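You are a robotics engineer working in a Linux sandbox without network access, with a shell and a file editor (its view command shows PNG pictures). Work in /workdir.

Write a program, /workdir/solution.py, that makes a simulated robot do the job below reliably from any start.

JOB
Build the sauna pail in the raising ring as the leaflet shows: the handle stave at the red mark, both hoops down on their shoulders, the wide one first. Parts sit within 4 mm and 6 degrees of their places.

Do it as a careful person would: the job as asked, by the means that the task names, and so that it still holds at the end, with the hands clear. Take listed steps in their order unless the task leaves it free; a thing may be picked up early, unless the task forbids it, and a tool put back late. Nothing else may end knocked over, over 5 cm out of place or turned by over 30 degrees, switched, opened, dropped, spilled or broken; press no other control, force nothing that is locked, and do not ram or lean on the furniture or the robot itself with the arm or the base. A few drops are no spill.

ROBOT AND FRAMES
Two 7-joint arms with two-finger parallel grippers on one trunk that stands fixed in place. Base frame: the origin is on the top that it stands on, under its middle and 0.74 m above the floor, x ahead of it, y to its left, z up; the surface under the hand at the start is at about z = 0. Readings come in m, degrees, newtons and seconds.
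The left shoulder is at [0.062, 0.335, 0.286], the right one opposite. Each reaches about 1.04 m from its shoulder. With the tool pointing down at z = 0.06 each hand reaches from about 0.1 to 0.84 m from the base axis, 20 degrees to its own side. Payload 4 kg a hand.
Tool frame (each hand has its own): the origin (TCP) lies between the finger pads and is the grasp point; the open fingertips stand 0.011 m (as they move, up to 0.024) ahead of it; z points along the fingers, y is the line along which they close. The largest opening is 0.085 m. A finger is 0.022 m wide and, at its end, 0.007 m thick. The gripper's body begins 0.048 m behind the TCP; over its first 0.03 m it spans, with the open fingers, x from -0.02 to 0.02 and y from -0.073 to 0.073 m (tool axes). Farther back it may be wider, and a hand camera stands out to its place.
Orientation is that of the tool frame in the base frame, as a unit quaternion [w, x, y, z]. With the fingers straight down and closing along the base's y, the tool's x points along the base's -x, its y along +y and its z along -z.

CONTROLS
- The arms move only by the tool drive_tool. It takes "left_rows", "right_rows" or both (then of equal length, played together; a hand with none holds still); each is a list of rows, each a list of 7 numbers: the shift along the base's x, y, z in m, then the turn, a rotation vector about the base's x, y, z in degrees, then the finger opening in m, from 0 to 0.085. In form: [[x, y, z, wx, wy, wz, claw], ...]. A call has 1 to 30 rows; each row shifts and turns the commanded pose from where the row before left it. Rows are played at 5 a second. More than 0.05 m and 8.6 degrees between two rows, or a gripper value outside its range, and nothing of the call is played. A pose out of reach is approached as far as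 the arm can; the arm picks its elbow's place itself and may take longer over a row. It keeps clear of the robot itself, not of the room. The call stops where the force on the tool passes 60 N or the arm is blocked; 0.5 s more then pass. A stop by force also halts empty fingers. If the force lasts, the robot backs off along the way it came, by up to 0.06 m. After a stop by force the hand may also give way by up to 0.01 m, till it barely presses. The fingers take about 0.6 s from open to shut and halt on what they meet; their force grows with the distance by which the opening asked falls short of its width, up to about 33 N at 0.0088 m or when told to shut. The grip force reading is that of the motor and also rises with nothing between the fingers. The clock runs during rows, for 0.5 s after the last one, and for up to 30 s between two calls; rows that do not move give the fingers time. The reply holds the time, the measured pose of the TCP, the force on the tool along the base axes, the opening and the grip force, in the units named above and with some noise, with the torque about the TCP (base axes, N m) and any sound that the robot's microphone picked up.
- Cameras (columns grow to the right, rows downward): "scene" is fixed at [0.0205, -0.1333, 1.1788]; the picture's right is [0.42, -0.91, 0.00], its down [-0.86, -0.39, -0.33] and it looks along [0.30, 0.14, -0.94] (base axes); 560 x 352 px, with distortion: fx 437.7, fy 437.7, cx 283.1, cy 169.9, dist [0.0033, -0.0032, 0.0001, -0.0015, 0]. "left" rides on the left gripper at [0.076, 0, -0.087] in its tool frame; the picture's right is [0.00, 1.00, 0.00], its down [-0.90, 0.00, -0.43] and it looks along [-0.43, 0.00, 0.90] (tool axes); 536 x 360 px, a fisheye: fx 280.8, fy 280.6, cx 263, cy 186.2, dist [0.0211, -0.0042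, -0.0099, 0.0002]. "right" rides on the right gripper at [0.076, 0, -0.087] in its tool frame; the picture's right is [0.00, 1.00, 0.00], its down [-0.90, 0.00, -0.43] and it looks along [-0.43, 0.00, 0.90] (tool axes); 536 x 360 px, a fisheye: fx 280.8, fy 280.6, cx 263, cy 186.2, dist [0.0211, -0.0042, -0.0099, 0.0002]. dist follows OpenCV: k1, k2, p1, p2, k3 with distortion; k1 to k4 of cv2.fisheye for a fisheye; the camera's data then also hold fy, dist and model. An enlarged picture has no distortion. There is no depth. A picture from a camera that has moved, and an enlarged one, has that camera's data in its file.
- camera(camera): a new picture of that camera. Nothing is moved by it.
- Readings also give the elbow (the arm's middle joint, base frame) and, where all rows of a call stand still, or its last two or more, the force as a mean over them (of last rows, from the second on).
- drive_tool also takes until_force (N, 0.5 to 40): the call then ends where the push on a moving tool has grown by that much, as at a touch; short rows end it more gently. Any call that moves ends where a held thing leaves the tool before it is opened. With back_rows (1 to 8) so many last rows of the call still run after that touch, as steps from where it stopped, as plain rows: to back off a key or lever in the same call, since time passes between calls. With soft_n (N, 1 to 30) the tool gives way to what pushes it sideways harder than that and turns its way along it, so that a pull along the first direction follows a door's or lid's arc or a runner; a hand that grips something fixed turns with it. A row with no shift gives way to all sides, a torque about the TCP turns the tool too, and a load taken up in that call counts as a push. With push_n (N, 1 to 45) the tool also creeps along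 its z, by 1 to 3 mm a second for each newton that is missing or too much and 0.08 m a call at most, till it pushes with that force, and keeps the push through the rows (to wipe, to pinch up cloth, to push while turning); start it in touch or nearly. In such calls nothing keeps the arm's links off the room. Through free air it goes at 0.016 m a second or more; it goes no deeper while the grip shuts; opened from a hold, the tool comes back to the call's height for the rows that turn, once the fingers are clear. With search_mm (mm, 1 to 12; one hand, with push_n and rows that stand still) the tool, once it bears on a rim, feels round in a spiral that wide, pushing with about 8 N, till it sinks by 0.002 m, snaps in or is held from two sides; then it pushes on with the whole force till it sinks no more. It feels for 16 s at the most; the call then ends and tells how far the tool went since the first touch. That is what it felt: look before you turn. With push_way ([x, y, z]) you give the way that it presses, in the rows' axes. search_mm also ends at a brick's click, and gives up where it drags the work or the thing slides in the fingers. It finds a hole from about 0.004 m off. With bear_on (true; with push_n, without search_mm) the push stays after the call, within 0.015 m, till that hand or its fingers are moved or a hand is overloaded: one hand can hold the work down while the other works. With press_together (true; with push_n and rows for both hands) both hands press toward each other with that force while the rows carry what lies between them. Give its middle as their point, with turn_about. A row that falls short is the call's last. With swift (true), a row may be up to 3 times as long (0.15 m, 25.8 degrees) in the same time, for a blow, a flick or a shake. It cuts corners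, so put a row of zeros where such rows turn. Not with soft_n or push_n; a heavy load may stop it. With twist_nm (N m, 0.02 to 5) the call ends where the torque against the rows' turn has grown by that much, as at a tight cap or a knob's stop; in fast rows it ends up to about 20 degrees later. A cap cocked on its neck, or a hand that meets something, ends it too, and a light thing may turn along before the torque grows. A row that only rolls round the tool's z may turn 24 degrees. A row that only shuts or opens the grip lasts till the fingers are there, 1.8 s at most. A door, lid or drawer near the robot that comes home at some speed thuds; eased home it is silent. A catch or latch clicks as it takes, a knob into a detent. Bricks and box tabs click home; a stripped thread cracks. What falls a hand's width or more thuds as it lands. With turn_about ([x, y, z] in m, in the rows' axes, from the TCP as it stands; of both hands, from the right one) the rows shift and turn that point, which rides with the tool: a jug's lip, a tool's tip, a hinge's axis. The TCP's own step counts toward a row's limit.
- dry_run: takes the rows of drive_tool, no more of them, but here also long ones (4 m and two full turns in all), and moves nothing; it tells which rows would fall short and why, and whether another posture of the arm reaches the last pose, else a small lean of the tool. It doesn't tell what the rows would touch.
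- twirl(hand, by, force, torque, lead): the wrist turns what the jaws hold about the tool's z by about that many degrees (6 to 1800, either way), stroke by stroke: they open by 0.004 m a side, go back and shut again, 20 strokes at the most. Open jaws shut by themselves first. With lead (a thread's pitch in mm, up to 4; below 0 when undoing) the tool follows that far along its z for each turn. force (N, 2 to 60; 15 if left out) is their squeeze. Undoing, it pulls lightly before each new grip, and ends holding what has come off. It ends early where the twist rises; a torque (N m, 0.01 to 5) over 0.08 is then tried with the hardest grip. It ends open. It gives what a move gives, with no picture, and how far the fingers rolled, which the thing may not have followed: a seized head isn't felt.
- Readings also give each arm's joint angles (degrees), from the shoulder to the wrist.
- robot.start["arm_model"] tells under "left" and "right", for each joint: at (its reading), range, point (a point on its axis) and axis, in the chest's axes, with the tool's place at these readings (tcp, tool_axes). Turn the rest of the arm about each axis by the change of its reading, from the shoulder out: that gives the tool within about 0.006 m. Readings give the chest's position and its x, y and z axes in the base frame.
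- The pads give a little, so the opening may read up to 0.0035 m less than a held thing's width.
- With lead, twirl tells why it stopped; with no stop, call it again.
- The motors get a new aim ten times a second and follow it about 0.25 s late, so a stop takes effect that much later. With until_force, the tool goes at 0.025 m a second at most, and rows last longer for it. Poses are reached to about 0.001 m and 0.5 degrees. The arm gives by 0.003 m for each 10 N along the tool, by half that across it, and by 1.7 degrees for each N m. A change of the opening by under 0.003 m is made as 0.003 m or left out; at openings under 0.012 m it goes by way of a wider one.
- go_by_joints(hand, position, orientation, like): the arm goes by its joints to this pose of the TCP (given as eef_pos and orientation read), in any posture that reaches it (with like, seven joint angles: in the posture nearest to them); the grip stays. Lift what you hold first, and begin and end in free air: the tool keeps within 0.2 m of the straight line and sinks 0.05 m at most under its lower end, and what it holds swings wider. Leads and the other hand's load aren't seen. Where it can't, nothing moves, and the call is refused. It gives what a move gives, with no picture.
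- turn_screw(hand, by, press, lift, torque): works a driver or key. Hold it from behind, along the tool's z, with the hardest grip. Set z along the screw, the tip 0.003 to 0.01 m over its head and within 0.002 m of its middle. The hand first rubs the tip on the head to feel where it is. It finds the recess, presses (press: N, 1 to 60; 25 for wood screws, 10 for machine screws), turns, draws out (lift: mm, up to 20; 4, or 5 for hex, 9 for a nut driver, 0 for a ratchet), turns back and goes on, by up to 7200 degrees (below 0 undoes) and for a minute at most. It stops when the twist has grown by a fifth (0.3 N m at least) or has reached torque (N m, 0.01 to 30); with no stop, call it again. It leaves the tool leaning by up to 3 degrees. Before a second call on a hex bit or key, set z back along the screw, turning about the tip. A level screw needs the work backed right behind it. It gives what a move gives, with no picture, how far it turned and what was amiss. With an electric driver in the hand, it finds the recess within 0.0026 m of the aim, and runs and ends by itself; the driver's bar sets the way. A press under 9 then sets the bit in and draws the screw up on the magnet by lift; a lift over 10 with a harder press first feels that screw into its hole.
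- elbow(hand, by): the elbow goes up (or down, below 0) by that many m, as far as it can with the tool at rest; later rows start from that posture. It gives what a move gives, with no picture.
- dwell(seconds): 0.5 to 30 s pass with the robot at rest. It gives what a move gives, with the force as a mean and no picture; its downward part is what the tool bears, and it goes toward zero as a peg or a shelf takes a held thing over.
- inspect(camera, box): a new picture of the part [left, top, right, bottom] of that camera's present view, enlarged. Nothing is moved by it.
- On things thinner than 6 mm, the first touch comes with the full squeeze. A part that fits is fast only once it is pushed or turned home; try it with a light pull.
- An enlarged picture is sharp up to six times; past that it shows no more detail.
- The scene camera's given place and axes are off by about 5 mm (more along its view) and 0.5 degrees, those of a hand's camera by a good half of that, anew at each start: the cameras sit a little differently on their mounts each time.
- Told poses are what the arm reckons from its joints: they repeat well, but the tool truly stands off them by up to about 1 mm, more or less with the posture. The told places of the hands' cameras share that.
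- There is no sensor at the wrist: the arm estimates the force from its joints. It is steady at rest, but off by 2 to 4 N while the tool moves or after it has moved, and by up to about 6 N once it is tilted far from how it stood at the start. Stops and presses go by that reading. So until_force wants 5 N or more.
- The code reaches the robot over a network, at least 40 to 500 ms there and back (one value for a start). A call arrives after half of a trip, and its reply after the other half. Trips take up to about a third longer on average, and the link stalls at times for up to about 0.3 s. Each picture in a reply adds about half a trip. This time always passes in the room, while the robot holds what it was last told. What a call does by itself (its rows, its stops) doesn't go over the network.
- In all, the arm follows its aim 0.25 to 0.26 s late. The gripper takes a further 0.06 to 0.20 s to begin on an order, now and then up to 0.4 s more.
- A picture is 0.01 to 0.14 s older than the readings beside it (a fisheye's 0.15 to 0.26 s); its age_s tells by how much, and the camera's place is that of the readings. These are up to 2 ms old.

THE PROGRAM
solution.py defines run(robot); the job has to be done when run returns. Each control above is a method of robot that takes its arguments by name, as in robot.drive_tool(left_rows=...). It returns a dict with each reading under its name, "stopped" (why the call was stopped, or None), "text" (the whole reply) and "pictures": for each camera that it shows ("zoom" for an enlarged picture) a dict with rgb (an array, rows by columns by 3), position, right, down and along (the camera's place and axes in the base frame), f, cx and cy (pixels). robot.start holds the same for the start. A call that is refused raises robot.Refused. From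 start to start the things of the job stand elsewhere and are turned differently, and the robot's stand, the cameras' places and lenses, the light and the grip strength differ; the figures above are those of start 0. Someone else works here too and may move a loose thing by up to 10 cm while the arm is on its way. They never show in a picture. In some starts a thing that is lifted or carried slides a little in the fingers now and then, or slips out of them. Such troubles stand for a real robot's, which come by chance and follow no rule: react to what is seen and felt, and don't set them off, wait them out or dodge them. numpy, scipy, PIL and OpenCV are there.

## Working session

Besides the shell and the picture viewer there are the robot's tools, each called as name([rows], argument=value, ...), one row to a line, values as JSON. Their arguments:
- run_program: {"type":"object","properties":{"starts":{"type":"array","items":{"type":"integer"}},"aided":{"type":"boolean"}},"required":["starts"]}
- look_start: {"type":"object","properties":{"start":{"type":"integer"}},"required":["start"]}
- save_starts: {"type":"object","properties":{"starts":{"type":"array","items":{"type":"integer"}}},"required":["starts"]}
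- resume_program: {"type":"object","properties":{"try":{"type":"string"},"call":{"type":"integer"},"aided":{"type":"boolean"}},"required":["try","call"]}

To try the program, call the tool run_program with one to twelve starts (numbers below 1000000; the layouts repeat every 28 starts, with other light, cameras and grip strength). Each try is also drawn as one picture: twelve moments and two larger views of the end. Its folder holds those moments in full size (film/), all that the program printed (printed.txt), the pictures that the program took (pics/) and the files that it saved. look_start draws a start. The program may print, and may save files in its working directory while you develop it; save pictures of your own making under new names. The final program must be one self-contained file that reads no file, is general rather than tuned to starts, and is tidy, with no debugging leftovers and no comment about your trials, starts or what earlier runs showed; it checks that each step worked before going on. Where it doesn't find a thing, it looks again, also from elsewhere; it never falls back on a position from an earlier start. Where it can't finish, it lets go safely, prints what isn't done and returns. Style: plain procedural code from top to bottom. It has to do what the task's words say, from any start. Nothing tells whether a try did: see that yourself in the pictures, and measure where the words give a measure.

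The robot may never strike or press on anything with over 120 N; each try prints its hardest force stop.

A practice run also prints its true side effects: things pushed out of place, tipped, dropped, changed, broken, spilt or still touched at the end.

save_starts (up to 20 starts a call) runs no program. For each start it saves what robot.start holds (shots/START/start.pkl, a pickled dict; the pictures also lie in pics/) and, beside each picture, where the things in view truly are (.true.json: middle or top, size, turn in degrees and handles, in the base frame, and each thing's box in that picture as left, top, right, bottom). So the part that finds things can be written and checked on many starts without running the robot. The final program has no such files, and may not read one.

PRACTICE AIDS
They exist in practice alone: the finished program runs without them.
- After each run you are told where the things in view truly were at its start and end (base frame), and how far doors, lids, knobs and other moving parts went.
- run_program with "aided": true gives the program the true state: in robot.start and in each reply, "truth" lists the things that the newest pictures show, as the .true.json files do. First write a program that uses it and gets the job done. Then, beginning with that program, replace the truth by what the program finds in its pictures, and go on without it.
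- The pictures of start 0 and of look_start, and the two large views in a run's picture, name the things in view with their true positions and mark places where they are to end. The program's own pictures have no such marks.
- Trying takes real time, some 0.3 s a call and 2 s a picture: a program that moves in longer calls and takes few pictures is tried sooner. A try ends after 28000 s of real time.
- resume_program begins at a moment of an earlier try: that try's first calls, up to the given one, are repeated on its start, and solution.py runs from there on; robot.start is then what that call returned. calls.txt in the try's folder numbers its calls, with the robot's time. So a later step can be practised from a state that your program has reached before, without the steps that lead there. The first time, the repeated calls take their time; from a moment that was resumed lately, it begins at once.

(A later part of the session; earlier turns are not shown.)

View /workdir/tmp/a.png

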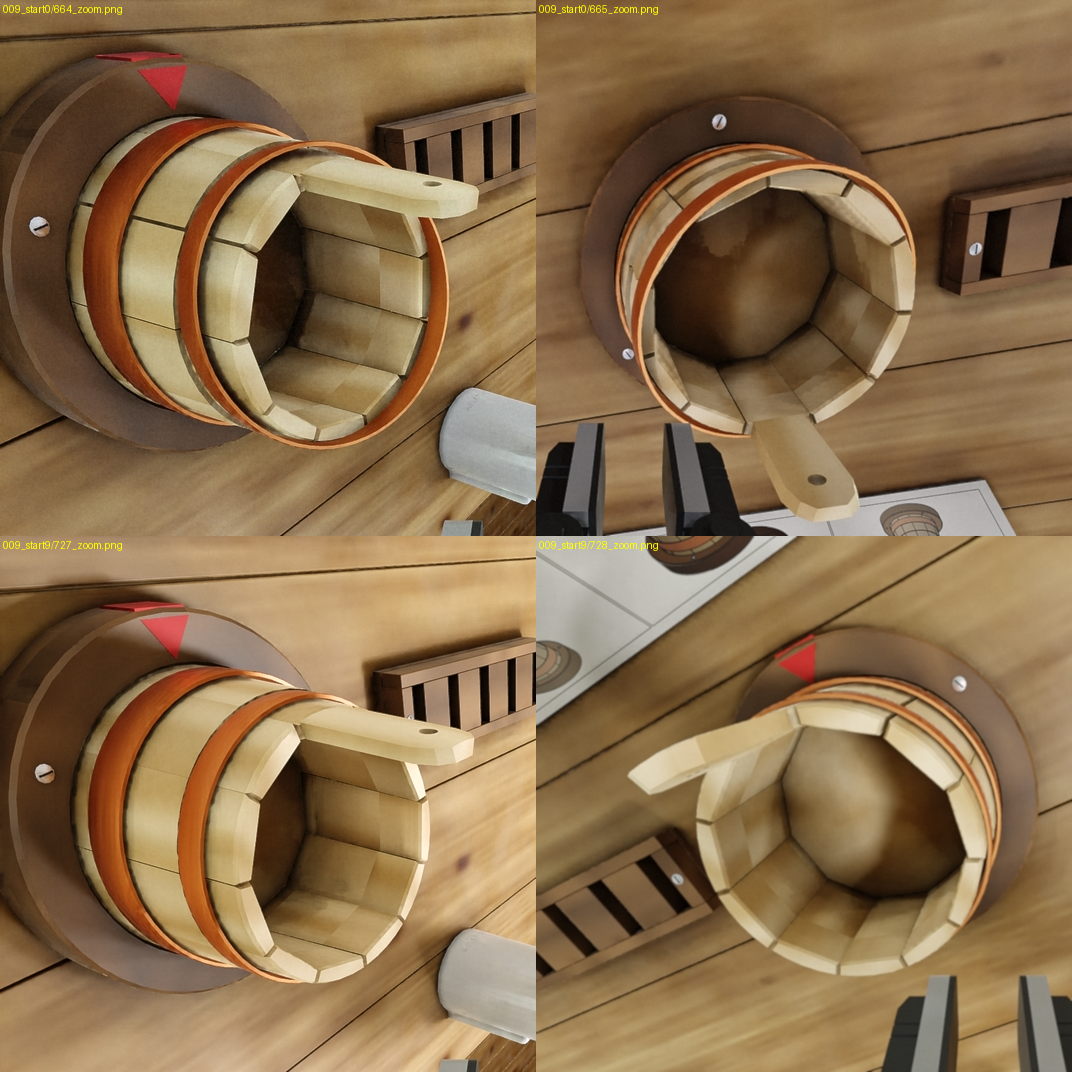

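```bash
cd /workdir && wc -l src/* tools/* && cat src/00_head* src/10_arms* src/20_collide*
```

```text
  121 src/00_head.py
   94 src/10_arms.py
  135 src/20_collide.py
  150 src/30_move.py
  154 src/40_pictures.py
  107 src/50_ring.py
  144 src/60_shapes.py
  258 src/65_spot.py
  214 src/70_take.py
  219 src/75_seat.py
   66 src/80_hoops.py
   50 src/90_run.py
  109 tools/dev.py
    4 tools/f.sh
   67 tools/mfit.py
   14 tools/mk.sh
   14 tools/mont.py
   42 tools/offline.py
   37 tools/replay.py
   11 tools/sub.py
   22 tools/traces.py
 2032 total
"""Builds the sauna pail in the raising ring.

The hand cameras find the ring, the staves and the hoops. A standing stave is taken by its top;
a lying one is lifted by its edges and passed to the other hand. The staves go into the groove
one after another, starting with the handle stave at the red mark; then the hoops are put on.
All lengths are in metres, and poses are 4 x 4 matrices in the base frame.
"""
import time
from types import SimpleNamespace

import cv2
import numpy as np
from scipy import ndimage
from scipy.optimize import least_squares
from scipy.spatial import ConvexHull
from scipy.spatial.transform import Rotation

HANDS = ("left", "right")
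OTHER = {"left": "right", "right": "left"}
SIDE = {"left": 1, "right": -1}
OPEN = 0.085

STAVES = 11
SECTOR = 360.0 / STAVES
LEAN = 4.0                  # of a stave's inner face towards the pail's axis, degrees
HALF_LENGTH = 0.0575        # from a stave's origin to its foot
STAVE_RADIUS = 0.0668       # from the pail's axis to a stave's origin
GROOVE_FLOOR = 0.012
PAIL_TOP = GROOVE_FLOOR + 2 * HALF_LENGTH
SHOULDERS = (0.030, 0.084)  # above a stave's foot
RING_TOP = 0.032
RING_OUTER = 0.101
RACK_FLOOR = 0.008
RACK_TOP = 0.026
HOOP_WALL = 0.0018
RAIL_TOP = 0.28

S = SimpleNamespace()       # the robot's latest readings and what is known of the table


class Setback(Exception):
    """A step did not work out."""


# ---------------------------------------------------------------- poses

def unit(v):
    v = np.asarray(v, float)
    return v / np.maximum(np.linalg.norm(v, axis=-1, keepdims=True), 1e-12)


def combinations(*choices):
    """Every combination of the choices, as one row for each of them."""
    return np.array(np.meshgrid(*choices, indexing="ij"), float).reshape(len(choices), -1)


def pose(rotation, position):
    rotation, position = np.asarray(rotation, float), np.asarray(position, float)
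    T = np.zeros(np.broadcast_shapes(rotation.shape[:-2], position.shape[:-1]) + (4, 4))
    T[..., :3, :3], T[..., :3, 3], T[..., 3, 3] = rotation, position, 1.0
    return T


def shift(x=0.0, y=0.0, z=0.0):
    return pose(np.eye(3), np.stack(np.broadcast_arrays(x, y, z), -1))


def turn(axis, degrees):
    """The turn about the axis "x", "y" or "z"; degrees may be an array."""
    angle = np.radians(degrees)
    i, j = {"x": (1, 2), "y": (2, 0), "z": (0, 1)}[axis]
    T = np.tile(np.eye(4), np.shape(angle) + (1, 1))
    T[..., i, i] = T[..., j, j] = np.cos(angle)
    T[..., j, i], T[..., i, j] = np.sin(angle), -np.sin(angle)
    return T


def nudge(six):
    """The pose for a shift and a rotation vector in radians."""
    return pose(Rotation.from_rotvec(six[..., 3:]).as_matrix(), six[..., :3])


def inverse(T):
    back = np.swapaxes(T[..., :3, :3], -1, -2)
    return pose(back, -(back @ T[..., :3, 3:])[..., 0])


def placed(T, points):
    return np.asarray(points) @ np.swapaxes(T[..., :3, :3], -1, -2) + (
        T[..., None, :3, 3] if np.ndim(points) > 1 else T[..., :3, 3])


def facing(z, x, position):
    """The pose with this z axis and its x axis as near to x as can be."""
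    z = unit(z)
    y = unit(np.cross(z, x))
    return pose(np.stack([np.cross(y, z), y, z], -1), position)


def heading(T):
    """Where a pose's x axis points, in degrees about the vertical."""
    return np.degrees(np.arctan2(T[..., 1, 0], T[..., 0, 0]))


def difference(start, goal):
    """Shift and rotation vector (radians) from one pose to another, along the base's axes."""
    spin = goal[..., :3, :3] @ np.swapaxes(start[..., :3, :3], -1, -2)
    return np.concatenate([goal[..., :3, 3] - start[..., :3, 3],
                           Rotation.from_matrix(spin).as_rotvec()], -1)


def apart(a, b):
    """Distance and angle in degrees between two poses."""
    d = difference(a, b)
    return np.linalg.norm(d[..., :3], axis=-1), np.degrees(np.linalg.norm(d[..., 3:], axis=-1))


SEATED = shift(STAVE_RADIUS, 0, HALF_LENGTH) @ turn("y", -LEAN)
TURNED_OVER = np.array([np.eye(4), turn("z", 180), turn("x", 180), turn("y", 180)])


# ---------------------------------------------------------------- the arms' kinematics

def arm_model(hand):
    """The arm's joints and tool as they stand with all readings at zero."""
    told = S.robot.start["arm_model"][hand]
    points = np.array(told["point"] + [told["tcp"]]) + S.robot.start["chest position"]
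    axes = np.array(told["axis"] + told["tool_axes"])
    for j, angle in enumerate(np.radians(told["at"])):
        back = Rotation.from_rotvec(-angle * unit(axes[j]))
        points[j + 1:] = back.apply(points[j + 1:] - points[j]) + points[j]
        axes[j + 1:] = back.apply(axes[j + 1:])
    axes = np.round(axes)
    return SimpleNamespace(points=points[:7], axes=axes[:7], signs=axes[:7].sum(1),
                           tool=pose(axes[7:].T, points[7]), limits=np.array(told["range"]))


def links(hand, joints):
    """For postures (n, 7): how each link is displaced from the zero posture (n, 7, 4, 4)."""
    arm = S.arms[hand]
    frames, T = [], np.eye(4)
    for j in range(7):
        step = turn("zy"[j % 2], arm.signs[j] * joints[:, j])
        step[:, :3, 3] = arm.points[j] - step[:, :3, :3] @ arm.points[j]
        T = T @ step
        frames.append(T)
    return np.stack(frames, 1)


def tool_poses(hand, joints):
    return links(hand, joints)[:, 6] @ S.arms[hand].tool


def joint_room(hand, joints):
    """Degrees from the nearest joint limit."""
    limits = S.arms[hand].limits
    return np.minimum(joints - limits[:, 0], limits[:, 1] - joints).min(-1)


def settle(hand, joints, goals):
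    """The postures nearest to these that reach the goals, and whether they do."""
    arm = S.arms[hand]
    for _ in range(7):
        frames = links(hand, joints)
        tool = frames[:, 6] @ arm.tool
        error = difference(tool, goals) * [1, 1, 1, 0.3, 0.3, 0.3]
        axes = (frames[..., :3, :3] @ arm.axes[..., None])[..., 0]
        points = (frames[..., :3, :3] @ arm.points[..., None])[..., 0] + frames[..., :3, 3]
        rates = np.concatenate([np.cross(axes, tool[:, None, :3, 3] - points), 0.3 * axes], -1)
        normal = np.swapaxes(rates, 1, 2) @ rates + 1e-4 * np.eye(6)
        step = (rates @ np.linalg.solve(normal, error[..., None]))[..., 0]
        joints = joints + np.clip(np.degrees(step), -20, 20)
    return joints, np.linalg.norm(error, axis=1) < 0.0005


def euler_pair(R):
    """Both z-y-z angle sets of rotations, in degrees, along a new last but one axis."""
    first = np.degrees(np.stack([np.arctan2(R[..., 1, 2], R[..., 0, 2]),
                                 np.arccos(np.clip(R[..., 2, 2], -1, 1)),
                                 np.arctan2(R[..., 2, 1], -R[..., 2, 0])], -1))
    second = (first * [1, -1, 1] + [360, 180, 360]) % 360 - 180
    return np.stack([first, second], -2)


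def postures(hand, goals):
    """Rough postures for tool poses (n, 4, 4): the goal's index, the joints and a strain."""
    arm = S.arms[hand]
    shoulder = np.r_[arm.points[0, :2], arm.points[1, 2]]
    upper, fore = arm.points[3, 2] - arm.points[1, 2], arm.points[5, 2] - arm.points[3, 2]
    line = goals[:, :3, 3] - (arm.tool[2, 3] - arm.points[5, 2]) * goals[:, :3, 2] - shoulder
    span = np.linalg.norm(line, axis=1)
    bend = np.degrees(np.arccos(np.clip((span**2 - upper**2 - fore**2) / (2 * upper * fore), -1, 1)))
    index = np.flatnonzero((bend > 14) & (bend < arm.limits[3, 1] - 2))
    swivel = np.arange(-180.0, 180.0, 15.0)
    index, swivel = np.repeat(index, len(swivel)), np.tile(swivel, len(index))
    lift = np.degrees(np.arccos((upper**2 + span[index]**2 - fore**2) / (2 * upper * span[index])))
    upper_arm = facing(line[index], [0, 0, -1], [0, 0, 0]) @ turn("z", swivel) @ turn("y", -lift)
    keep = upper_arm[:, 2, 2] > -0.1
    index, upper_arm = index[keep], upper_arm[keep]
    wrist = inverse(upper_arm @ turn("y", bend[index])) @ goals[index] @ inverse(arm.tool)
    joints = np.zeros((len(index), 2, 2, 7))
    joints[..., :3] = euler_pair(upper_arm)[:, :, None]
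    joints[..., 3] = bend[index, None, None]
    joints[..., 4:] = euler_pair(wrist)[:, None]
    joints, index = joints.reshape(-1, 7) * arm.signs, np.repeat(index, 4)
    room = joint_room(hand, joints)
    strain = (1.5 * (1 - np.repeat(upper_arm[:, 2, 2], 4)) + np.maximum(0, 22 - room) / 12
              + np.maximum(0, 15 - np.abs(joints[:, 5])) / 15 + 0.4 * (joints[:, 1] < 0))
    return index[room > 2], joints[room > 2], strain[room > 2]


def effort(start, joints):
    return np.linalg.norm((joints - start) * [1.3, 1.3, 1, 1, 0.7, 0.7, 0.5], axis=-1) / 150


# ---------------------------------------------------------------- clearances
# The robot is a set of balls (x, y, z, radius), the room a set of boxes (pose, half sizes).

def finger_reach(opening):
    """How far the fingertips stand ahead of the TCP."""
    return 0.024 - 0.0572 + np.sqrt(0.0572**2 - (opening / 2 - 0.0056)**2)


def hand_balls(opening):
    """The gripper with its camera, in the tool frame."""
    y, tip = opening / 2, finger_reach(opening)
    finger = [(x, y + 0.0035, tip - back, 0.0036) for x in (-0.0075, 0, 0.0075) for back in (0.0036, 0.01)]
    finger += [(x, y + 0.007, tip - back, 0.007) for x in (-0.0045, 0.0045) for back in (0.014, 0.024, 0.034)]
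    finger += [(0, y + 0.022, tip - 0.052, 0.014), (0, y / 2 + 0.043, tip / 2 - 0.066, 0.015),
               (0, 0.056, -0.083, 0.016), (0, y / 2 + 0.014, tip / 2 - 0.072, 0.02),
               (0, 0.03, -0.095, 0.022), (0.06, 0.025, -0.166, 0.029)]
    body = [(0, 0, -0.115, 0.04), (0, 0, -0.15, 0.042), (-0.04, 0, -0.099, 0.021),
            (-0.04, 0, -0.119, 0.021), (0.083, 0, -0.103, 0.025), (0.053, 0, -0.113, 0.013)]
    return np.vstack([finger, np.array(finger) * [1, -1, 1, 1], body])


def arm_balls(hand, frames):
    """The arm from its foot to its wrist (n, 21, 4)."""
    arm = S.arms[hand]
    height = arm.points[:, 2]
    parts = [(0, 0.04, 0.056), (0, 0.12, 0.052), (0, 0.2, 0.052), (1, height[1], 0.062)]
    parts += [(1, height[1] + z, 0.052) for z in (0.07, 0.13, 0.19)]
    parts += [(2, height[1] + z, 0.052) for z in (0.25, 0.305, 0.36)] + [(2, height[3], 0.062)]
    parts += [(3, height[3] + z, 0.05) for z in (0.06, 0.11, 0.16)]
    parts += [(4, height[3] + z, 0.044) for z in (0.21, 0.26)] + [(4, height[5], 0.052)]
    parts += [(5, height[5] + z, 0.043) for z in (0.04, 0.075, 0.105, 0.135)]
    link, z, radius = np.array(parts).T
    points = np.c_[np.tile(arm.points[0, :2], (len(z), 1)), z, np.ones(len(z))]
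    centres = (frames[:, link.astype(int)] @ points[..., None])[..., 0]
    centres[..., 3] = radius
    return centres


def mast_balls():
    up = np.arange(0.03, 1.0, 0.04)
    rod = np.c_[-0.2 * np.maximum(up - 0.11, 0), 0 * up, up, np.where(up < 0.12, 0.05, 0.03)]
    return np.vstack([rod, [(0.06, 0, 0.11, 0.035), (-0.13, 0, 0.92, 0.1)]])


def moved_balls(T, balls):
    centres = placed(T, balls[:, :3])
    return np.concatenate([centres, np.broadcast_to(balls[:, 3:], centres.shape[:-1] + (1,))], -1)


def box_gap(balls, boxes):
    """The least distance of each set of balls (n, m, 4) from the boxes."""
    gap = np.full(len(balls), 1.0)
    centres = balls[..., :3].reshape(-1, 3)
    low, high = centres.min(0) - 0.11, centres.max(0) + 0.11
    for T, half in boxes:
        extent = np.abs(T[:3, :3]) @ half
        if np.all(T[:3, 3] + extent > low) and np.all(T[:3, 3] - extent < high):
            out = np.abs((centres - T[:3, 3]) @ T[:3, :3]) - half
            deepest = np.maximum(np.maximum(out[:, 0], out[:, 1]), out[:, 2])
            np.maximum(out, 0, out=out)
            distance = np.sqrt(np.einsum("ij,ij->i", out, out)) + np.minimum(deepest, 0)
            gap = np.minimum(gap, (distance.reshape(len(balls), -1) - balls[..., 3]).min(1))
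    return gap


def ball_gap(a, b):
    """The least distance between sets of balls (n, m, 4) and (n or none, k, 4)."""
    squared = ((a[..., :3]**2).sum(-1)[..., None] + (b[..., :3]**2).sum(-1)[..., None, :]
               - 2 * a[..., :3] @ np.swapaxes(b[..., :3], -1, -2))
    return (np.sqrt(np.maximum(squared, 0)) - a[..., 3:] - b[..., None, :, 3]).min((-1, -2))


def whole_arm(hand, joints, tool_balls):
    """Balls of the arm and of the tool for postures (n, 7)."""
    frames = links(hand, joints)
    return arm_balls(hand, frames), moved_balls(frames[:, 6] @ S.arms[hand].tool, tool_balls)


def arm_at(hand, joints, tool_balls):
    """Balls of an arm and its tool in one posture, with a margin for the other arm to keep."""
    return np.concatenate(whole_arm(hand, joints[None], tool_balls), 1)[0] + [0, 0, 0, 0.01]


def standing_arm(hand):
    return arm_at(hand, S.joints[hand], carried_balls(hand))


def arm_gap(hand, joints, tool_balls, boxes, other, tool_margin=0.0):
    """Clearance of postures from the boxes, the table, the mast, the arm itself and other balls.

    The tool counts as tool_margin farther from the boxes and the table than it is."""
    arm, tool = whole_arm(hand, joints, tool_balls)
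    moving = np.concatenate([arm[:, 4:], tool], 1)
    return np.min([box_gap(arm[:, 4:], boxes), (arm[:, 4:, 2] - arm[:, 4:, 3]).min(1),
                   box_gap(tool, boxes) + tool_margin, (tool[..., 2] - tool[..., 3]).min(1) + tool_margin,
                   ball_gap(moving, np.vstack([mast_balls(), other])),
                   ball_gap(moving[:, 12:], arm[:, :8])], 0)


def carried_balls(hand):
    """The gripper and what it holds, in the tool frame."""
    balls, part = hand_balls(S.width[hand]), S.held[hand]
    return balls if part is None else np.vstack([balls, moved_balls(part.grip, part.shape.balls)])


def railings():
    """The railings, their post and the next bench, which bound the work place round the ring."""
    return [(S.ring @ shift(x, y), np.array(half)) for x, y, half in (
        (0, 0.8, (1, 0.195, RAIL_TOP)), (0.63, 0, (0.2, 1, RAIL_TOP)), (0.57, 0.72, (0.12, 0.12, 2)),
        (0, -0.9, (1, 0.2, RAIL_TOP)))]


def obstacles():
    """What an arm must pass over on its way: a layer as high as a stave, and all that is higher."""
    if not S.leaflet:
        return [(shift(0.5), np.array([1.0, 1.5, RAIL_TOP - 0.01]))]
    handle = [stave for stave in S.loose + S.seated if stave.shape is S.handle]
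    return [(shift(0.5), np.array([1.0, 1.5, PAIL_TOP]))] + railings() + S.leaflet + boxes_of(handle)


def not_staves():
    """Boxes in which no loose stave can be: the leaflet, the pail and the arms' feet."""
    feet = [(shift(*arm.points[0, :2], 0.15), np.array([0.045, 0.045, 0.15])) for arm in S.arms.values()]
    return S.leaflet + boxes_of(S.seated) + feet


def clutter(*ignored):
    """Boxes of all that is on and round the table, but for the ignored parts."""
    ring = [(S.ring @ turn("z", angle), np.array([RING_OUTER - 0.001, 0.021, RING_TOP]))
            for angle in np.arange(0, 180, 22.5)]
    parts = [part for part in S.loose + S.seated + S.hoops + list(S.racks.values())
             if part.pose is not None and not any(part is one for one in (*ignored, *S.held.values()))]
    return ring + railings() + S.leaflet + boxes_of(parts)
```

```bash
cd /workdir && cat src/30_move* src/40_pictures* src/50_ring*
```

```text
# ---------------------------------------------------------------- moving

def zero_shift(hand, readings):
    """How the errors in the joints' zeros displace the tool from its told pose."""
    true, told = tool_poses(hand, np.array([readings + S.zeros[hand], readings]))
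    return true @ inverse(told)


def note(reply):
    """Keeps the readings of a reply; returns why the call was stopped, if it was."""
    S.reply = reply
    for hand in HANDS:
        w, x, y, z = reply[hand + "_orientation"]
        readings = np.array(reply[hand + "_joint angles"], float)
        S.joints[hand] = readings + S.zeros[hand]
        S.tool[hand] = zero_shift(hand, readings) @ pose(Rotation.from_quat([x, y, z, w]).as_matrix(),
                                                         reply[hand + "_eef_pos"])
        S.width[hand] = reply[hand + "_grip_width"]
        S.force[hand] = np.array(reply[hand + "_contact_force"])
    return reply["stopped"]


def drive(hand, goal, step=0.02, **options):
    """Moves the tool along a straight line; returns why it was stopped, if it was."""
    way = difference(S.tool[hand], goal)
    way[3:] = np.degrees(way[3:])
    count = int(max(np.linalg.norm(way[:3]) / step, np.linalg.norm(way[3:]) / (250 * step))) + 1
    for done in range(0, count, 30):
        rows = [(way / count).tolist() + [S.claw[hand]]] * min(30, count - done)
        stopped = note(S.robot.drive_tool(**{hand + "_rows": rows}, **options))
        if stopped:
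            return stopped
    return None


def set_fingers(hand, opening):
    S.claw[hand] = float(opening)
    note(S.robot.drive_tool(**{hand + "_rows": [[0.0] * 6 + [S.claw[hand]]] * 2}))


def joint_path(hand, goal, roundabout):
    """Postures from the present one to the goal, with free straight lines between them."""
    start, balls = S.joints[hand], carried_balls(hand)
    boxes, other = obstacles(), standing_arm(OTHER[hand])
    ends = arm_gap(hand, np.array([start, goal]), balls, boxes, other, -0.01)

    def free(a, b):
        if roundabout and a is start and b is goal:
            return False
        line = np.linspace(a, b, int(np.abs(b - a).max() / 2.5) + 3)
        wanted = np.minimum(0.012, np.minimum(ends[0] - 0.003 + 0.15 * effort(start, line),
                                              ends[1] - 0.003 + 0.15 * effort(goal, line)))
        return all((arm_gap(hand, line[i::4], balls, boxes, other, -0.01) > wanted[i::4]).all()
                   for i in range(min(4, len(line))))

    if free(start, goal):
        return [goal]
    limits = S.arms[hand].limits
    routes = [[start]], [[goal]]
    for attempt in range(250):
        side = attempt % 2
        base = start + S.random.random() * (goal - start) + S.random.normal(0, 12 + attempt / 5, 7)
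        via = np.clip(base, limits[:, 0] + 6, limits[:, 1] - 6)
        near, far = (min(routes[k], key=lambda route: effort(route[-1], via)) for k in (side, 1 - side))
        if free(near[-1], via):
            routes[side].append(near + [via])
            if free(via, far[-1]):
                path = (near + [via] + far[::-1])[::1 - 2 * side]
                short = [path[0]]
                while len(path) > 1:
                    reach = next(k for k in range(len(path) - 1, 0, -1) if k == 1 or free(path[0], path[k]))
                    path = path[reach:]
                    short.append(path[0])
                return short[1:]
    raise Setback(f"no free way for the {hand} arm")


def swing(hand, goal, splits=2):
    """Goes straight to a posture, in halves if need be; returns whether the robot took the way."""
    line = tool_poses(hand, np.linspace(S.joints[hand], goal, 13) - S.zeros[hand])
    track, halfway = line[:, :3, 3], (S.joints[hand] + goal) / 2
    stray = np.linalg.norm(track - np.linspace(track[0], track[-1], 13), axis=1).max()
    if stray > 0.12 or track[:, 2].min() < min(track[0, 2], track[-1, 2]) - 0.03:
        return swing(hand, halfway, splits) and swing(hand, goal, splits)
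    x, y, z, w = Rotation.from_matrix(line[-1, :3, :3]).as_quat().tolist()
    try:
        reply = S.robot.go_by_joints(hand=hand, position=track[-1].tolist(),
                                     orientation=[w, x, y, z], like=(goal - S.zeros[hand]).tolist())
    except S.robot.Refused:
        return splits > 0 and swing(hand, halfway, splits - 1) and swing(hand, goal, splits - 1)
    stopped = note(reply)
    if stopped:
        raise Setback(f"the {hand} arm was stopped: {stopped}")
    return True


def travel(hand, goal):
    """Takes an arm to a posture by a free way, and by another one if the robot refuses that."""
    for attempt in range(5):
        if np.abs(goal - S.joints[hand]).max() < 1.0:
            return
        if all(swing(hand, posture) for posture in joint_path(hand, goal, attempt > 0)):
            return
    raise Setback(f"the {hand} arm refuses every way")


def choose(hand, sequences, costs, balls, boxes, other, tool_margin=0.0, start=None):
    """Picks from sequences of tool poses (n, k, 4, 4) a cheap one that the arm can follow freely.

    Returns its index, its postures (k, 7) and its whole cost, or None."""
    if not len(sequences):
        return None
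    index, joints, strain = postures(hand, sequences[:, -1])
    total = np.asarray(costs)[index] + strain + effort(S.joints[hand] if start is None else start, joints)
    order = np.argsort(total)[:1500]
    for first in range(0, len(order), 100):
        batch = order[first:first + 100]
        posture, good, track = joints[batch], np.ones(len(batch), bool), []
        for k in reversed(range(sequences.shape[1])):
            posture, reached = settle(hand, posture, sequences[index[batch], k])
            good &= reached & (joint_room(hand, posture) > 3)
            if good.any():
                good[good] = arm_gap(hand, posture[good], balls, boxes, other, tool_margin) > 0.015
            track.insert(0, posture)
        if good.any():
            best = np.argmax(good)
            return index[batch[best]], np.array(track)[:, best], total[batch[best]]
    return None


def park(hand):
    """Takes an arm up and out to its own side."""
    if hand not in S.parked:
        poses = shift(0.36, 0.5 * SIDE[hand], 0.45) @ turn("z", np.arange(0.0, 360.0, 30.0)) @ turn("y", 180)
        S.parked[hand] = choose(hand, poses[:, None], np.zeros(12), hand_balls(OPEN), [], mast_balls())[1][0]
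    if np.abs(S.joints[hand] - S.parked[hand]).max() > 10:
        travel(hand, S.parked[hand])


def parked_arm(hand):
    return arm_at(hand, S.parked[hand], hand_balls(OPEN))


def feel_to(hand, goal, force=15):
    """Moves the tool gently to where nothing should be in its way."""
    stopped = drive(hand, goal, 0.005, until_force=force)
    if stopped:
        raise Setback(f"the {hand} hand met something on its way: {stopped}")


# ---------------------------------------------------------------- pictures

def camera_pose(raw):
    return facing(raw["along"], raw["right"], raw["position"])


def project(pic, points):
    """Pixel columns and rows of points in the base frame."""
    seen = (points - pic.eye[:3, 3]) @ pic.eye[:3, :3]
    return seen[..., :2] / np.maximum(seen[..., 2:], 1e-3) * pic.f + pic.centre


def sample(image, pixels):
    """The image's values at pixels (..., 2), zero outside of it."""
    flat = pixels.reshape(-1, 2).astype(np.float32)
    padded = np.vstack([flat, np.zeros((-len(flat) % 512, 2), np.float32)]).reshape(-1, 512, 2)
    values = cv2.remap(image, padded, None, cv2.INTER_LINEAR).reshape((-1,) + image.shape[2:])
    return values[:len(flat)].reshape(pixels.shape[:-1] + image.shape[2:])


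def in_view(pic, points):
    """Whether points lie inside of the picture and are not behind the robot."""
    pixels = np.clip(project(pic, points), 0, np.array(pic.robot.shape[::-1]) - 1).astype(int)
    return pic.robot[pixels[..., 1], pixels[..., 0]] > np.linalg.norm(points - pic.eye[:3, 3], axis=-1)


def true_eye(pic):
    return zero_shift(pic.hand, pic.readings) @ pic.told @ S.mount_error[pic.hand]


def develop(hand, raw, readings, balls):
    """A picture with its camera, its colours levelled, and how far off the robot is in each pixel."""
    rgb = cv2.GaussianBlur(raw["rgb"].astype(np.float32), (0, 0), 0.8)
    pic = SimpleNamespace(hand=hand, told=camera_pose(raw), readings=readings, f=raw["f"],
                          centre=np.array([raw["cx"], raw["cy"]]), rgb=rgb / np.percentile(rgb, 80),
                          robot=np.full(rgb.shape[:2], 9.0, np.float32))
    pic.eye = true_eye(pic)
    seen = placed(inverse(pic.eye), balls[:, :3])
    for k in np.argsort(-np.linalg.norm(seen, axis=1)):
        radius, distance = 1.1 * balls[k, 3] + 0.001, np.linalg.norm(seen[k])
        if seen[k, 2] > 1.2 * radius:
            angles = np.arange(0.0, 360.0, 30.0)
            rim = placed(facing(seen[k], [1, 0, 0], seen[k]) @ turn("z", angles), [1.03 * radius, 0, 0])
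            outline = project(pic, placed(pic.eye, rim))
            cv2.fillConvexPoly(pic.robot, np.clip(outline, -9000, 9000).astype(np.int32), float(distance))
    pic.robot[:4] = pic.robot[-4:] = pic.robot[:, :4] = pic.robot[:, -4:] = 0.0
    return pic


def snap(hand, target, radius):
    """An enlarged picture of what lies within a radius of the target."""
    whole = S.robot.start["pictures"][hand]
    seen = placed(inverse(S.tool[hand] @ S.mount[hand]), target)
    off_axis = np.arctan2(np.linalg.norm(seen[:2]), seen[2])
    middle = np.array([whole["cx"], whole["cy"]]) + whole["f"] * off_axis * unit(seen[:2])
    size = np.array(whole["rgb"].shape[1::-1])
    half = min(whole["f"] * np.arctan(radius / np.linalg.norm(seen)), size[1] / 2)
    middle = np.clip(middle, half, size - half)
    time.sleep(0.3)
    reply = S.robot.inspect(camera=hand, box=np.r_[middle - half, middle + half].astype(int).tolist())
    balls = [mast_balls()]
    for side in HANDS:
        balls += [part[0] for part in whole_arm(side, S.joints[side][None], hand_balls(S.width[side]))]
    return develop(hand, reply["pictures"]["zoom"], S.joints[hand] - S.zeros[hand], np.vstack(balls))


def viewpoints(hand, target, directions, distance):
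    """Tool poses (n, 12, 4, 4) that show the target clear of the fingers, from each direction."""
    directions = unit(directions)
    eyes = facing(-directions, [1, 0.01, 0], target + directions * np.reshape(distance, (-1, 1)))
    return eyes[:, None] @ turn("z", np.arange(0.0, 360.0, 30.0)) @ turn("x", -8) @ inverse(S.mount[hand])


def upward(tilt, side):
    """Directions that lean from the vertical by tilt towards a side, in degrees."""
    tilt, side = np.broadcast_arrays(tilt, side)
    return (turn("z", side.ravel()) @ turn("y", tilt.ravel()))[:, :3, 2]


def look(hand, target, directions, distance, radius, costs=0.0):
    """Moves a camera to see the target from the cheapest of the directions; None if it cannot."""
    poses = viewpoints(hand, target, directions, distance)
    costs = np.broadcast_to(np.reshape(costs, (-1, 1)), poses.shape[:2])
    best = choose(hand, poses.reshape(-1, 1, 4, 4), costs.ravel(), carried_balls(hand), obstacles(),
                  standing_arm(OTHER[hand]), -0.01)
    if best is None:
        return None
    travel(hand, best[1][0])
    return snap(hand, target, radius)


def plan_view(pic, height, low, high, cell):
    """The picture as laid onto a level plane (x by y by colour), and where it shows that plane."""
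    x, y = np.meshgrid(np.arange(low[0], high[0], cell), np.arange(low[1], high[1], cell), indexing="ij")
    points = np.stack([x, y, np.full_like(x, height)], -1)
    return sample(pic.rgb, project(pic, points)), in_view(pic, points)


def find_edges(pic, points, tangents, outward, mix, reach):
    """Seeks, across each point's edge and within reach of it, the steepest fall in colour.

    Where a point's mix of colour channels is all zero, any change of colour counts.
    Returns the pixels found, the edges' normals in the picture and the edges' strengths."""
    pixels = project(pic, points)
    along = unit(project(pic, points + 1e-4 * tangents) - pixels)
    normal = along[:, ::-1] * [1, -1]
    normal *= np.where(((project(pic, points + 1e-4 * outward) - pixels) * normal).sum(1) < 0, -1, 1)[:, None]
    span = max(1.5, reach * pic.f / np.linalg.norm(points.mean(0) - pic.eye[:3, 3]))
    steps = np.arange(-np.ceil(span) - 1.5, np.ceil(span) + 1.6, 0.5)
    line = pixels[:, None] + steps[:, None] * normal[:, None]
    colours = sum(sample(pic.rgb, line + k * along[:, None]) for k in (-1.5, 0, 1.5)) / 3
    fall, steps = colours[:, :-4] - colours[:, 4:], steps[2:-2]
    strength = np.where(mix.any(1)[:, None], (fall * mix[:, None]).sum(-1), np.sqrt((fall**2).mean(-1)))
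    peak = (strength[:, 1:-1] >= strength[:, :-2]) & (strength[:, 1:-1] > strength[:, 2:])
    merit = peak * np.sqrt(np.maximum(strength[:, 1:-1], 0)) * np.exp(-0.5 * (steps[1:-1] / span)**2)
    rows, k = np.arange(len(points)), merit.argmax(1) + 1
    before, at, after = strength[rows, k - 1], strength[rows, k], strength[rows, k + 1]
    offset = steps[k] + 0.25 * np.clip((after - before) / np.maximum(2 * at - before - after, 1e-6), -1, 1)
    return pixels + offset[:, None] * normal, normal, at * (merit.max(1) > 0) * in_view(pic, points)


def misfit(pic, points, found):
    """How far, in metres, the points lie off the edges that were found for them."""
    pixels, normal, _ = found
    distance = np.linalg.norm(points - pic.eye[:3, 3], axis=-1)
    return ((project(pic, points) - pixels) * normal).sum(-1) * distance / pic.f


def behind(eye, points, boxes):
    """Whether boxes hide the points from the eye."""
    hidden = np.zeros(len(points), bool)
    for T, half in boxes:
        origin = (eye - T[:3, 3]) @ T[:3, :3]
        ray = (points - eye) @ T[:3, :3] + 1e-12
        enter, leave = (-np.sign(ray) * half - origin) / ray, (np.sign(ray) * half - origin) / ray
        hidden |= (enter.max(1) < np.minimum(leave.min(1), 0.995)) & (leave.min(1) > 0)
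    return hidden


def polygon_edges(corners, spacing, mix):
    """Points, tangents, outward directions and colour mix along a level anticlockwise polygon."""
    rows = []
    for a, b in zip(corners, np.roll(corners, -1, 0)):
        count = int(np.linalg.norm(b - a) / spacing) + 1
        tangent = unit(b - a)
        rows += [[a + (b - a) * (k + 0.5) / count, tangent, np.cross(tangent, [0, 0, 1]), mix]
                 for k in range(count)]
    return np.array(rows, float)


def circle(radius, z, count, start=0.0):
    return placed(turn("z", start + np.arange(count) * 360.0 / count), [radius, 0, z])


# ---------------------------------------------------------------- the raising ring

def ring_edges():
    """The bottom's rim, the groove's outer rim, the screws and the red mark, which lies along x."""
    grey = np.ones(3) / 3
    parts = [polygon_edges(circle(0.0634 / np.cos(np.pi / STAVES), 0.031, STAVES, SECTOR / 2), 0.004, grey),
             polygon_edges(circle(0.077, 0.031, 60), 0.01, -grey),
             polygon_edges(np.array([(0.0805, 0, 0.0323), (0.0984, -0.013, 0.0323), (0.0984, 0.013, 0.0323)]),
                           0.003, [0.7, -0.7, 0])]
    parts += [polygon_edges(circle(0.0037, 0, 10) + screw, 0.01, [0, 0.5, 0.5])
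              for screw in circle(0.091, RING_TOP, 3, 60)]
    return np.vstack(parts)


def spot_ring(pic):
    """The ring's rough pose: a pale disc within a dark groove, with a red mark beside it."""
    low, cell = np.array([0.0, -0.6]), 0.002
    plan, shown = plan_view(pic, RING_TOP, low, [0.7, 0.6], cell)
    radius = np.hypot(*np.mgrid[-50:51, -50:51]) * cell
    zones = [(radius > a) & (radius < b) for a, b in ((0.045, 0.06), (0.066, 0.075), (0.081, 0.098))]
    blue = np.log(plan[..., 2] + 0.05)
    disc, groove, rim = (cv2.filter2D(blue, -1, zone / zone.sum()) for zone in zones)
    covered = cv2.filter2D(shown.astype(np.float32), -1, zones[2] / zones[2].sum()) > 0.9
    score = np.minimum(disc - rim, 2 * (rim - groove)) * covered
    centre = low + cell * np.array(np.unravel_index(score.argmax(), score.shape))
    colours = sample(pic.rgb, project(pic, circle(0.092, RING_TOP, 360) + np.r_[centre, 0])) + 0.05
    red = ndimage.uniform_filter1d(np.log(colours[:, 0] / colours[:, 1]), 9, mode="wrap")
    if score.max() < 0.3 or red.max() - np.median(red) < 0.25:
        return None
    return shift(*centre) @ turn("z", float(red.argmax()))


def ring_matches(pic, hiders=()):
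    """Points on the ring and their edges in a picture, sought by shifting the ring till they agree."""
    edges, ring = ring_edges(), S.ring
    edges = edges[~behind(pic.eye[:3, 3], placed(ring, edges[:, 0]), hiders)]
    for reach in (0.008, 0.005, 0.003, 0.002, 0.0015):
        points, spin = placed(ring, edges[:, 0]), ring[:3, :3].T
        found = find_edges(pic, points, edges[:, 1] @ spin, edges[:, 2] @ spin, edges[:, 3], reach)
        weights = np.clip(found[2] / 0.08, 0, 1)

        def misfits(v):
            errors = misfit(pic, placed(ring @ shift(*v[:3]) @ turn("z", 600 * v[3]), edges[:, 0]), found)
            return np.r_[softened(errors * weights, reach / 3), v / 10]

        step = least_squares(misfits, np.zeros(4), x_scale=0.001, max_nfev=8).x
        ring = ring @ shift(*step[:3]) @ turn("z", 600 * step[3])
    return edges[:, 0], found, weights


def calibrate(pics):
    """Fits the ring's pose, the joints' zeros and the cameras' mounts to pictures of the ring.

    Returns how far the edges lie off in the end, as the median for the worse camera."""
    rough, matches = S.ring, [ring_matches(pic) for pic in pics]
    spread = np.r_[0.01, 0.01, 0.1, np.tile([0.002, 0.002, 0.004] + [0.004] * 3 + [0.12] * 7, 2)]

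    def misfits(values):
        S.ring = shift(values[0], values[1]) @ rough @ turn("z", np.degrees(values[2]))
        for hand, part in zip(HANDS, values[3:].reshape(2, -1)):
            S.mount_error[hand], S.zeros[hand] = nudge(part[:6]), part[6:]
        for pic in pics:
            pic.eye = true_eye(pic)
        return [misfit(pic, placed(S.ring, points), found) * weights
                for pic, (points, found, weights) in zip(pics, matches)]

    values = np.zeros(len(spread))
    for scale in (0.003, 0.0005):
        values = least_squares(lambda v: np.r_[softened(np.concatenate(misfits(v)), scale), 0.0015 * v / spread],
                               values, x_scale=spread, max_nfev=10).x
    errors = misfits(values)
    note(S.reply)
    return max(np.median([abs(e) for pic, some in zip(pics, errors) if pic.hand == hand for e in some if e])
               for hand in HANDS)


def softened(errors, scale):
    """Errors whose squares grow but slowly beyond the scale."""
    return np.sign(errors) * scale * np.sqrt(np.log1p((errors / scale)**2))


def find_ring():
    """Finds the ring, and with its help how the hand cameras truly sit."""
    for hand, x, y in (("right", 0.28, -0.02), ("left", 0.28, 0.15), ("right", 0.33, -0.2), ("left", 0.4, 0.0)):
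        park(OTHER[hand])
        pic = look(hand, np.array([x, y, 0.0]), upward([0, 15, 15, 15, 15], [0, 0, 90, 180, 270]), 0.56, 0.36)
        S.ring = None if pic is None else spot_ring(pic)
        if S.ring is not None:
            break
    else:
        raise Setback("the raising ring is not to be seen")
    pics, centre = [], placed(S.ring, [0, 0, RING_TOP])
    for hand in (hand, OTHER[hand]):
        park(OTHER[hand])
        for tilt, side, distance, roll in ((5, 0, 0.4, 0), (25, 90 * SIDE[hand], 0.46, 3), (25, 180, 0.46, 6), (20, 0, 0.44, 9), (20, 0, 0.33, 4)):
            poses = viewpoints(hand, centre, upward([[tilt], [tilt / 2]], [side, side - 40, side + 40]), distance)
            costs = np.arange(6)[:, None] * 0.3 + 0.8 * np.abs((np.arange(12) - roll + 6) % 12 - 6)
            best = choose(hand, poses.reshape(-1, 1, 4, 4), costs.ravel(), carried_balls(hand), obstacles(),
                          standing_arm(OTHER[hand]))
            if best is not None:
                travel(hand, best[1][0])
                pics.append(snap(hand, centre, 0.115))
    if calibrate(pics) > 0.0007:
        raise Setback("the raising ring does not look as it should")
    S.ring_pics = pics
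```

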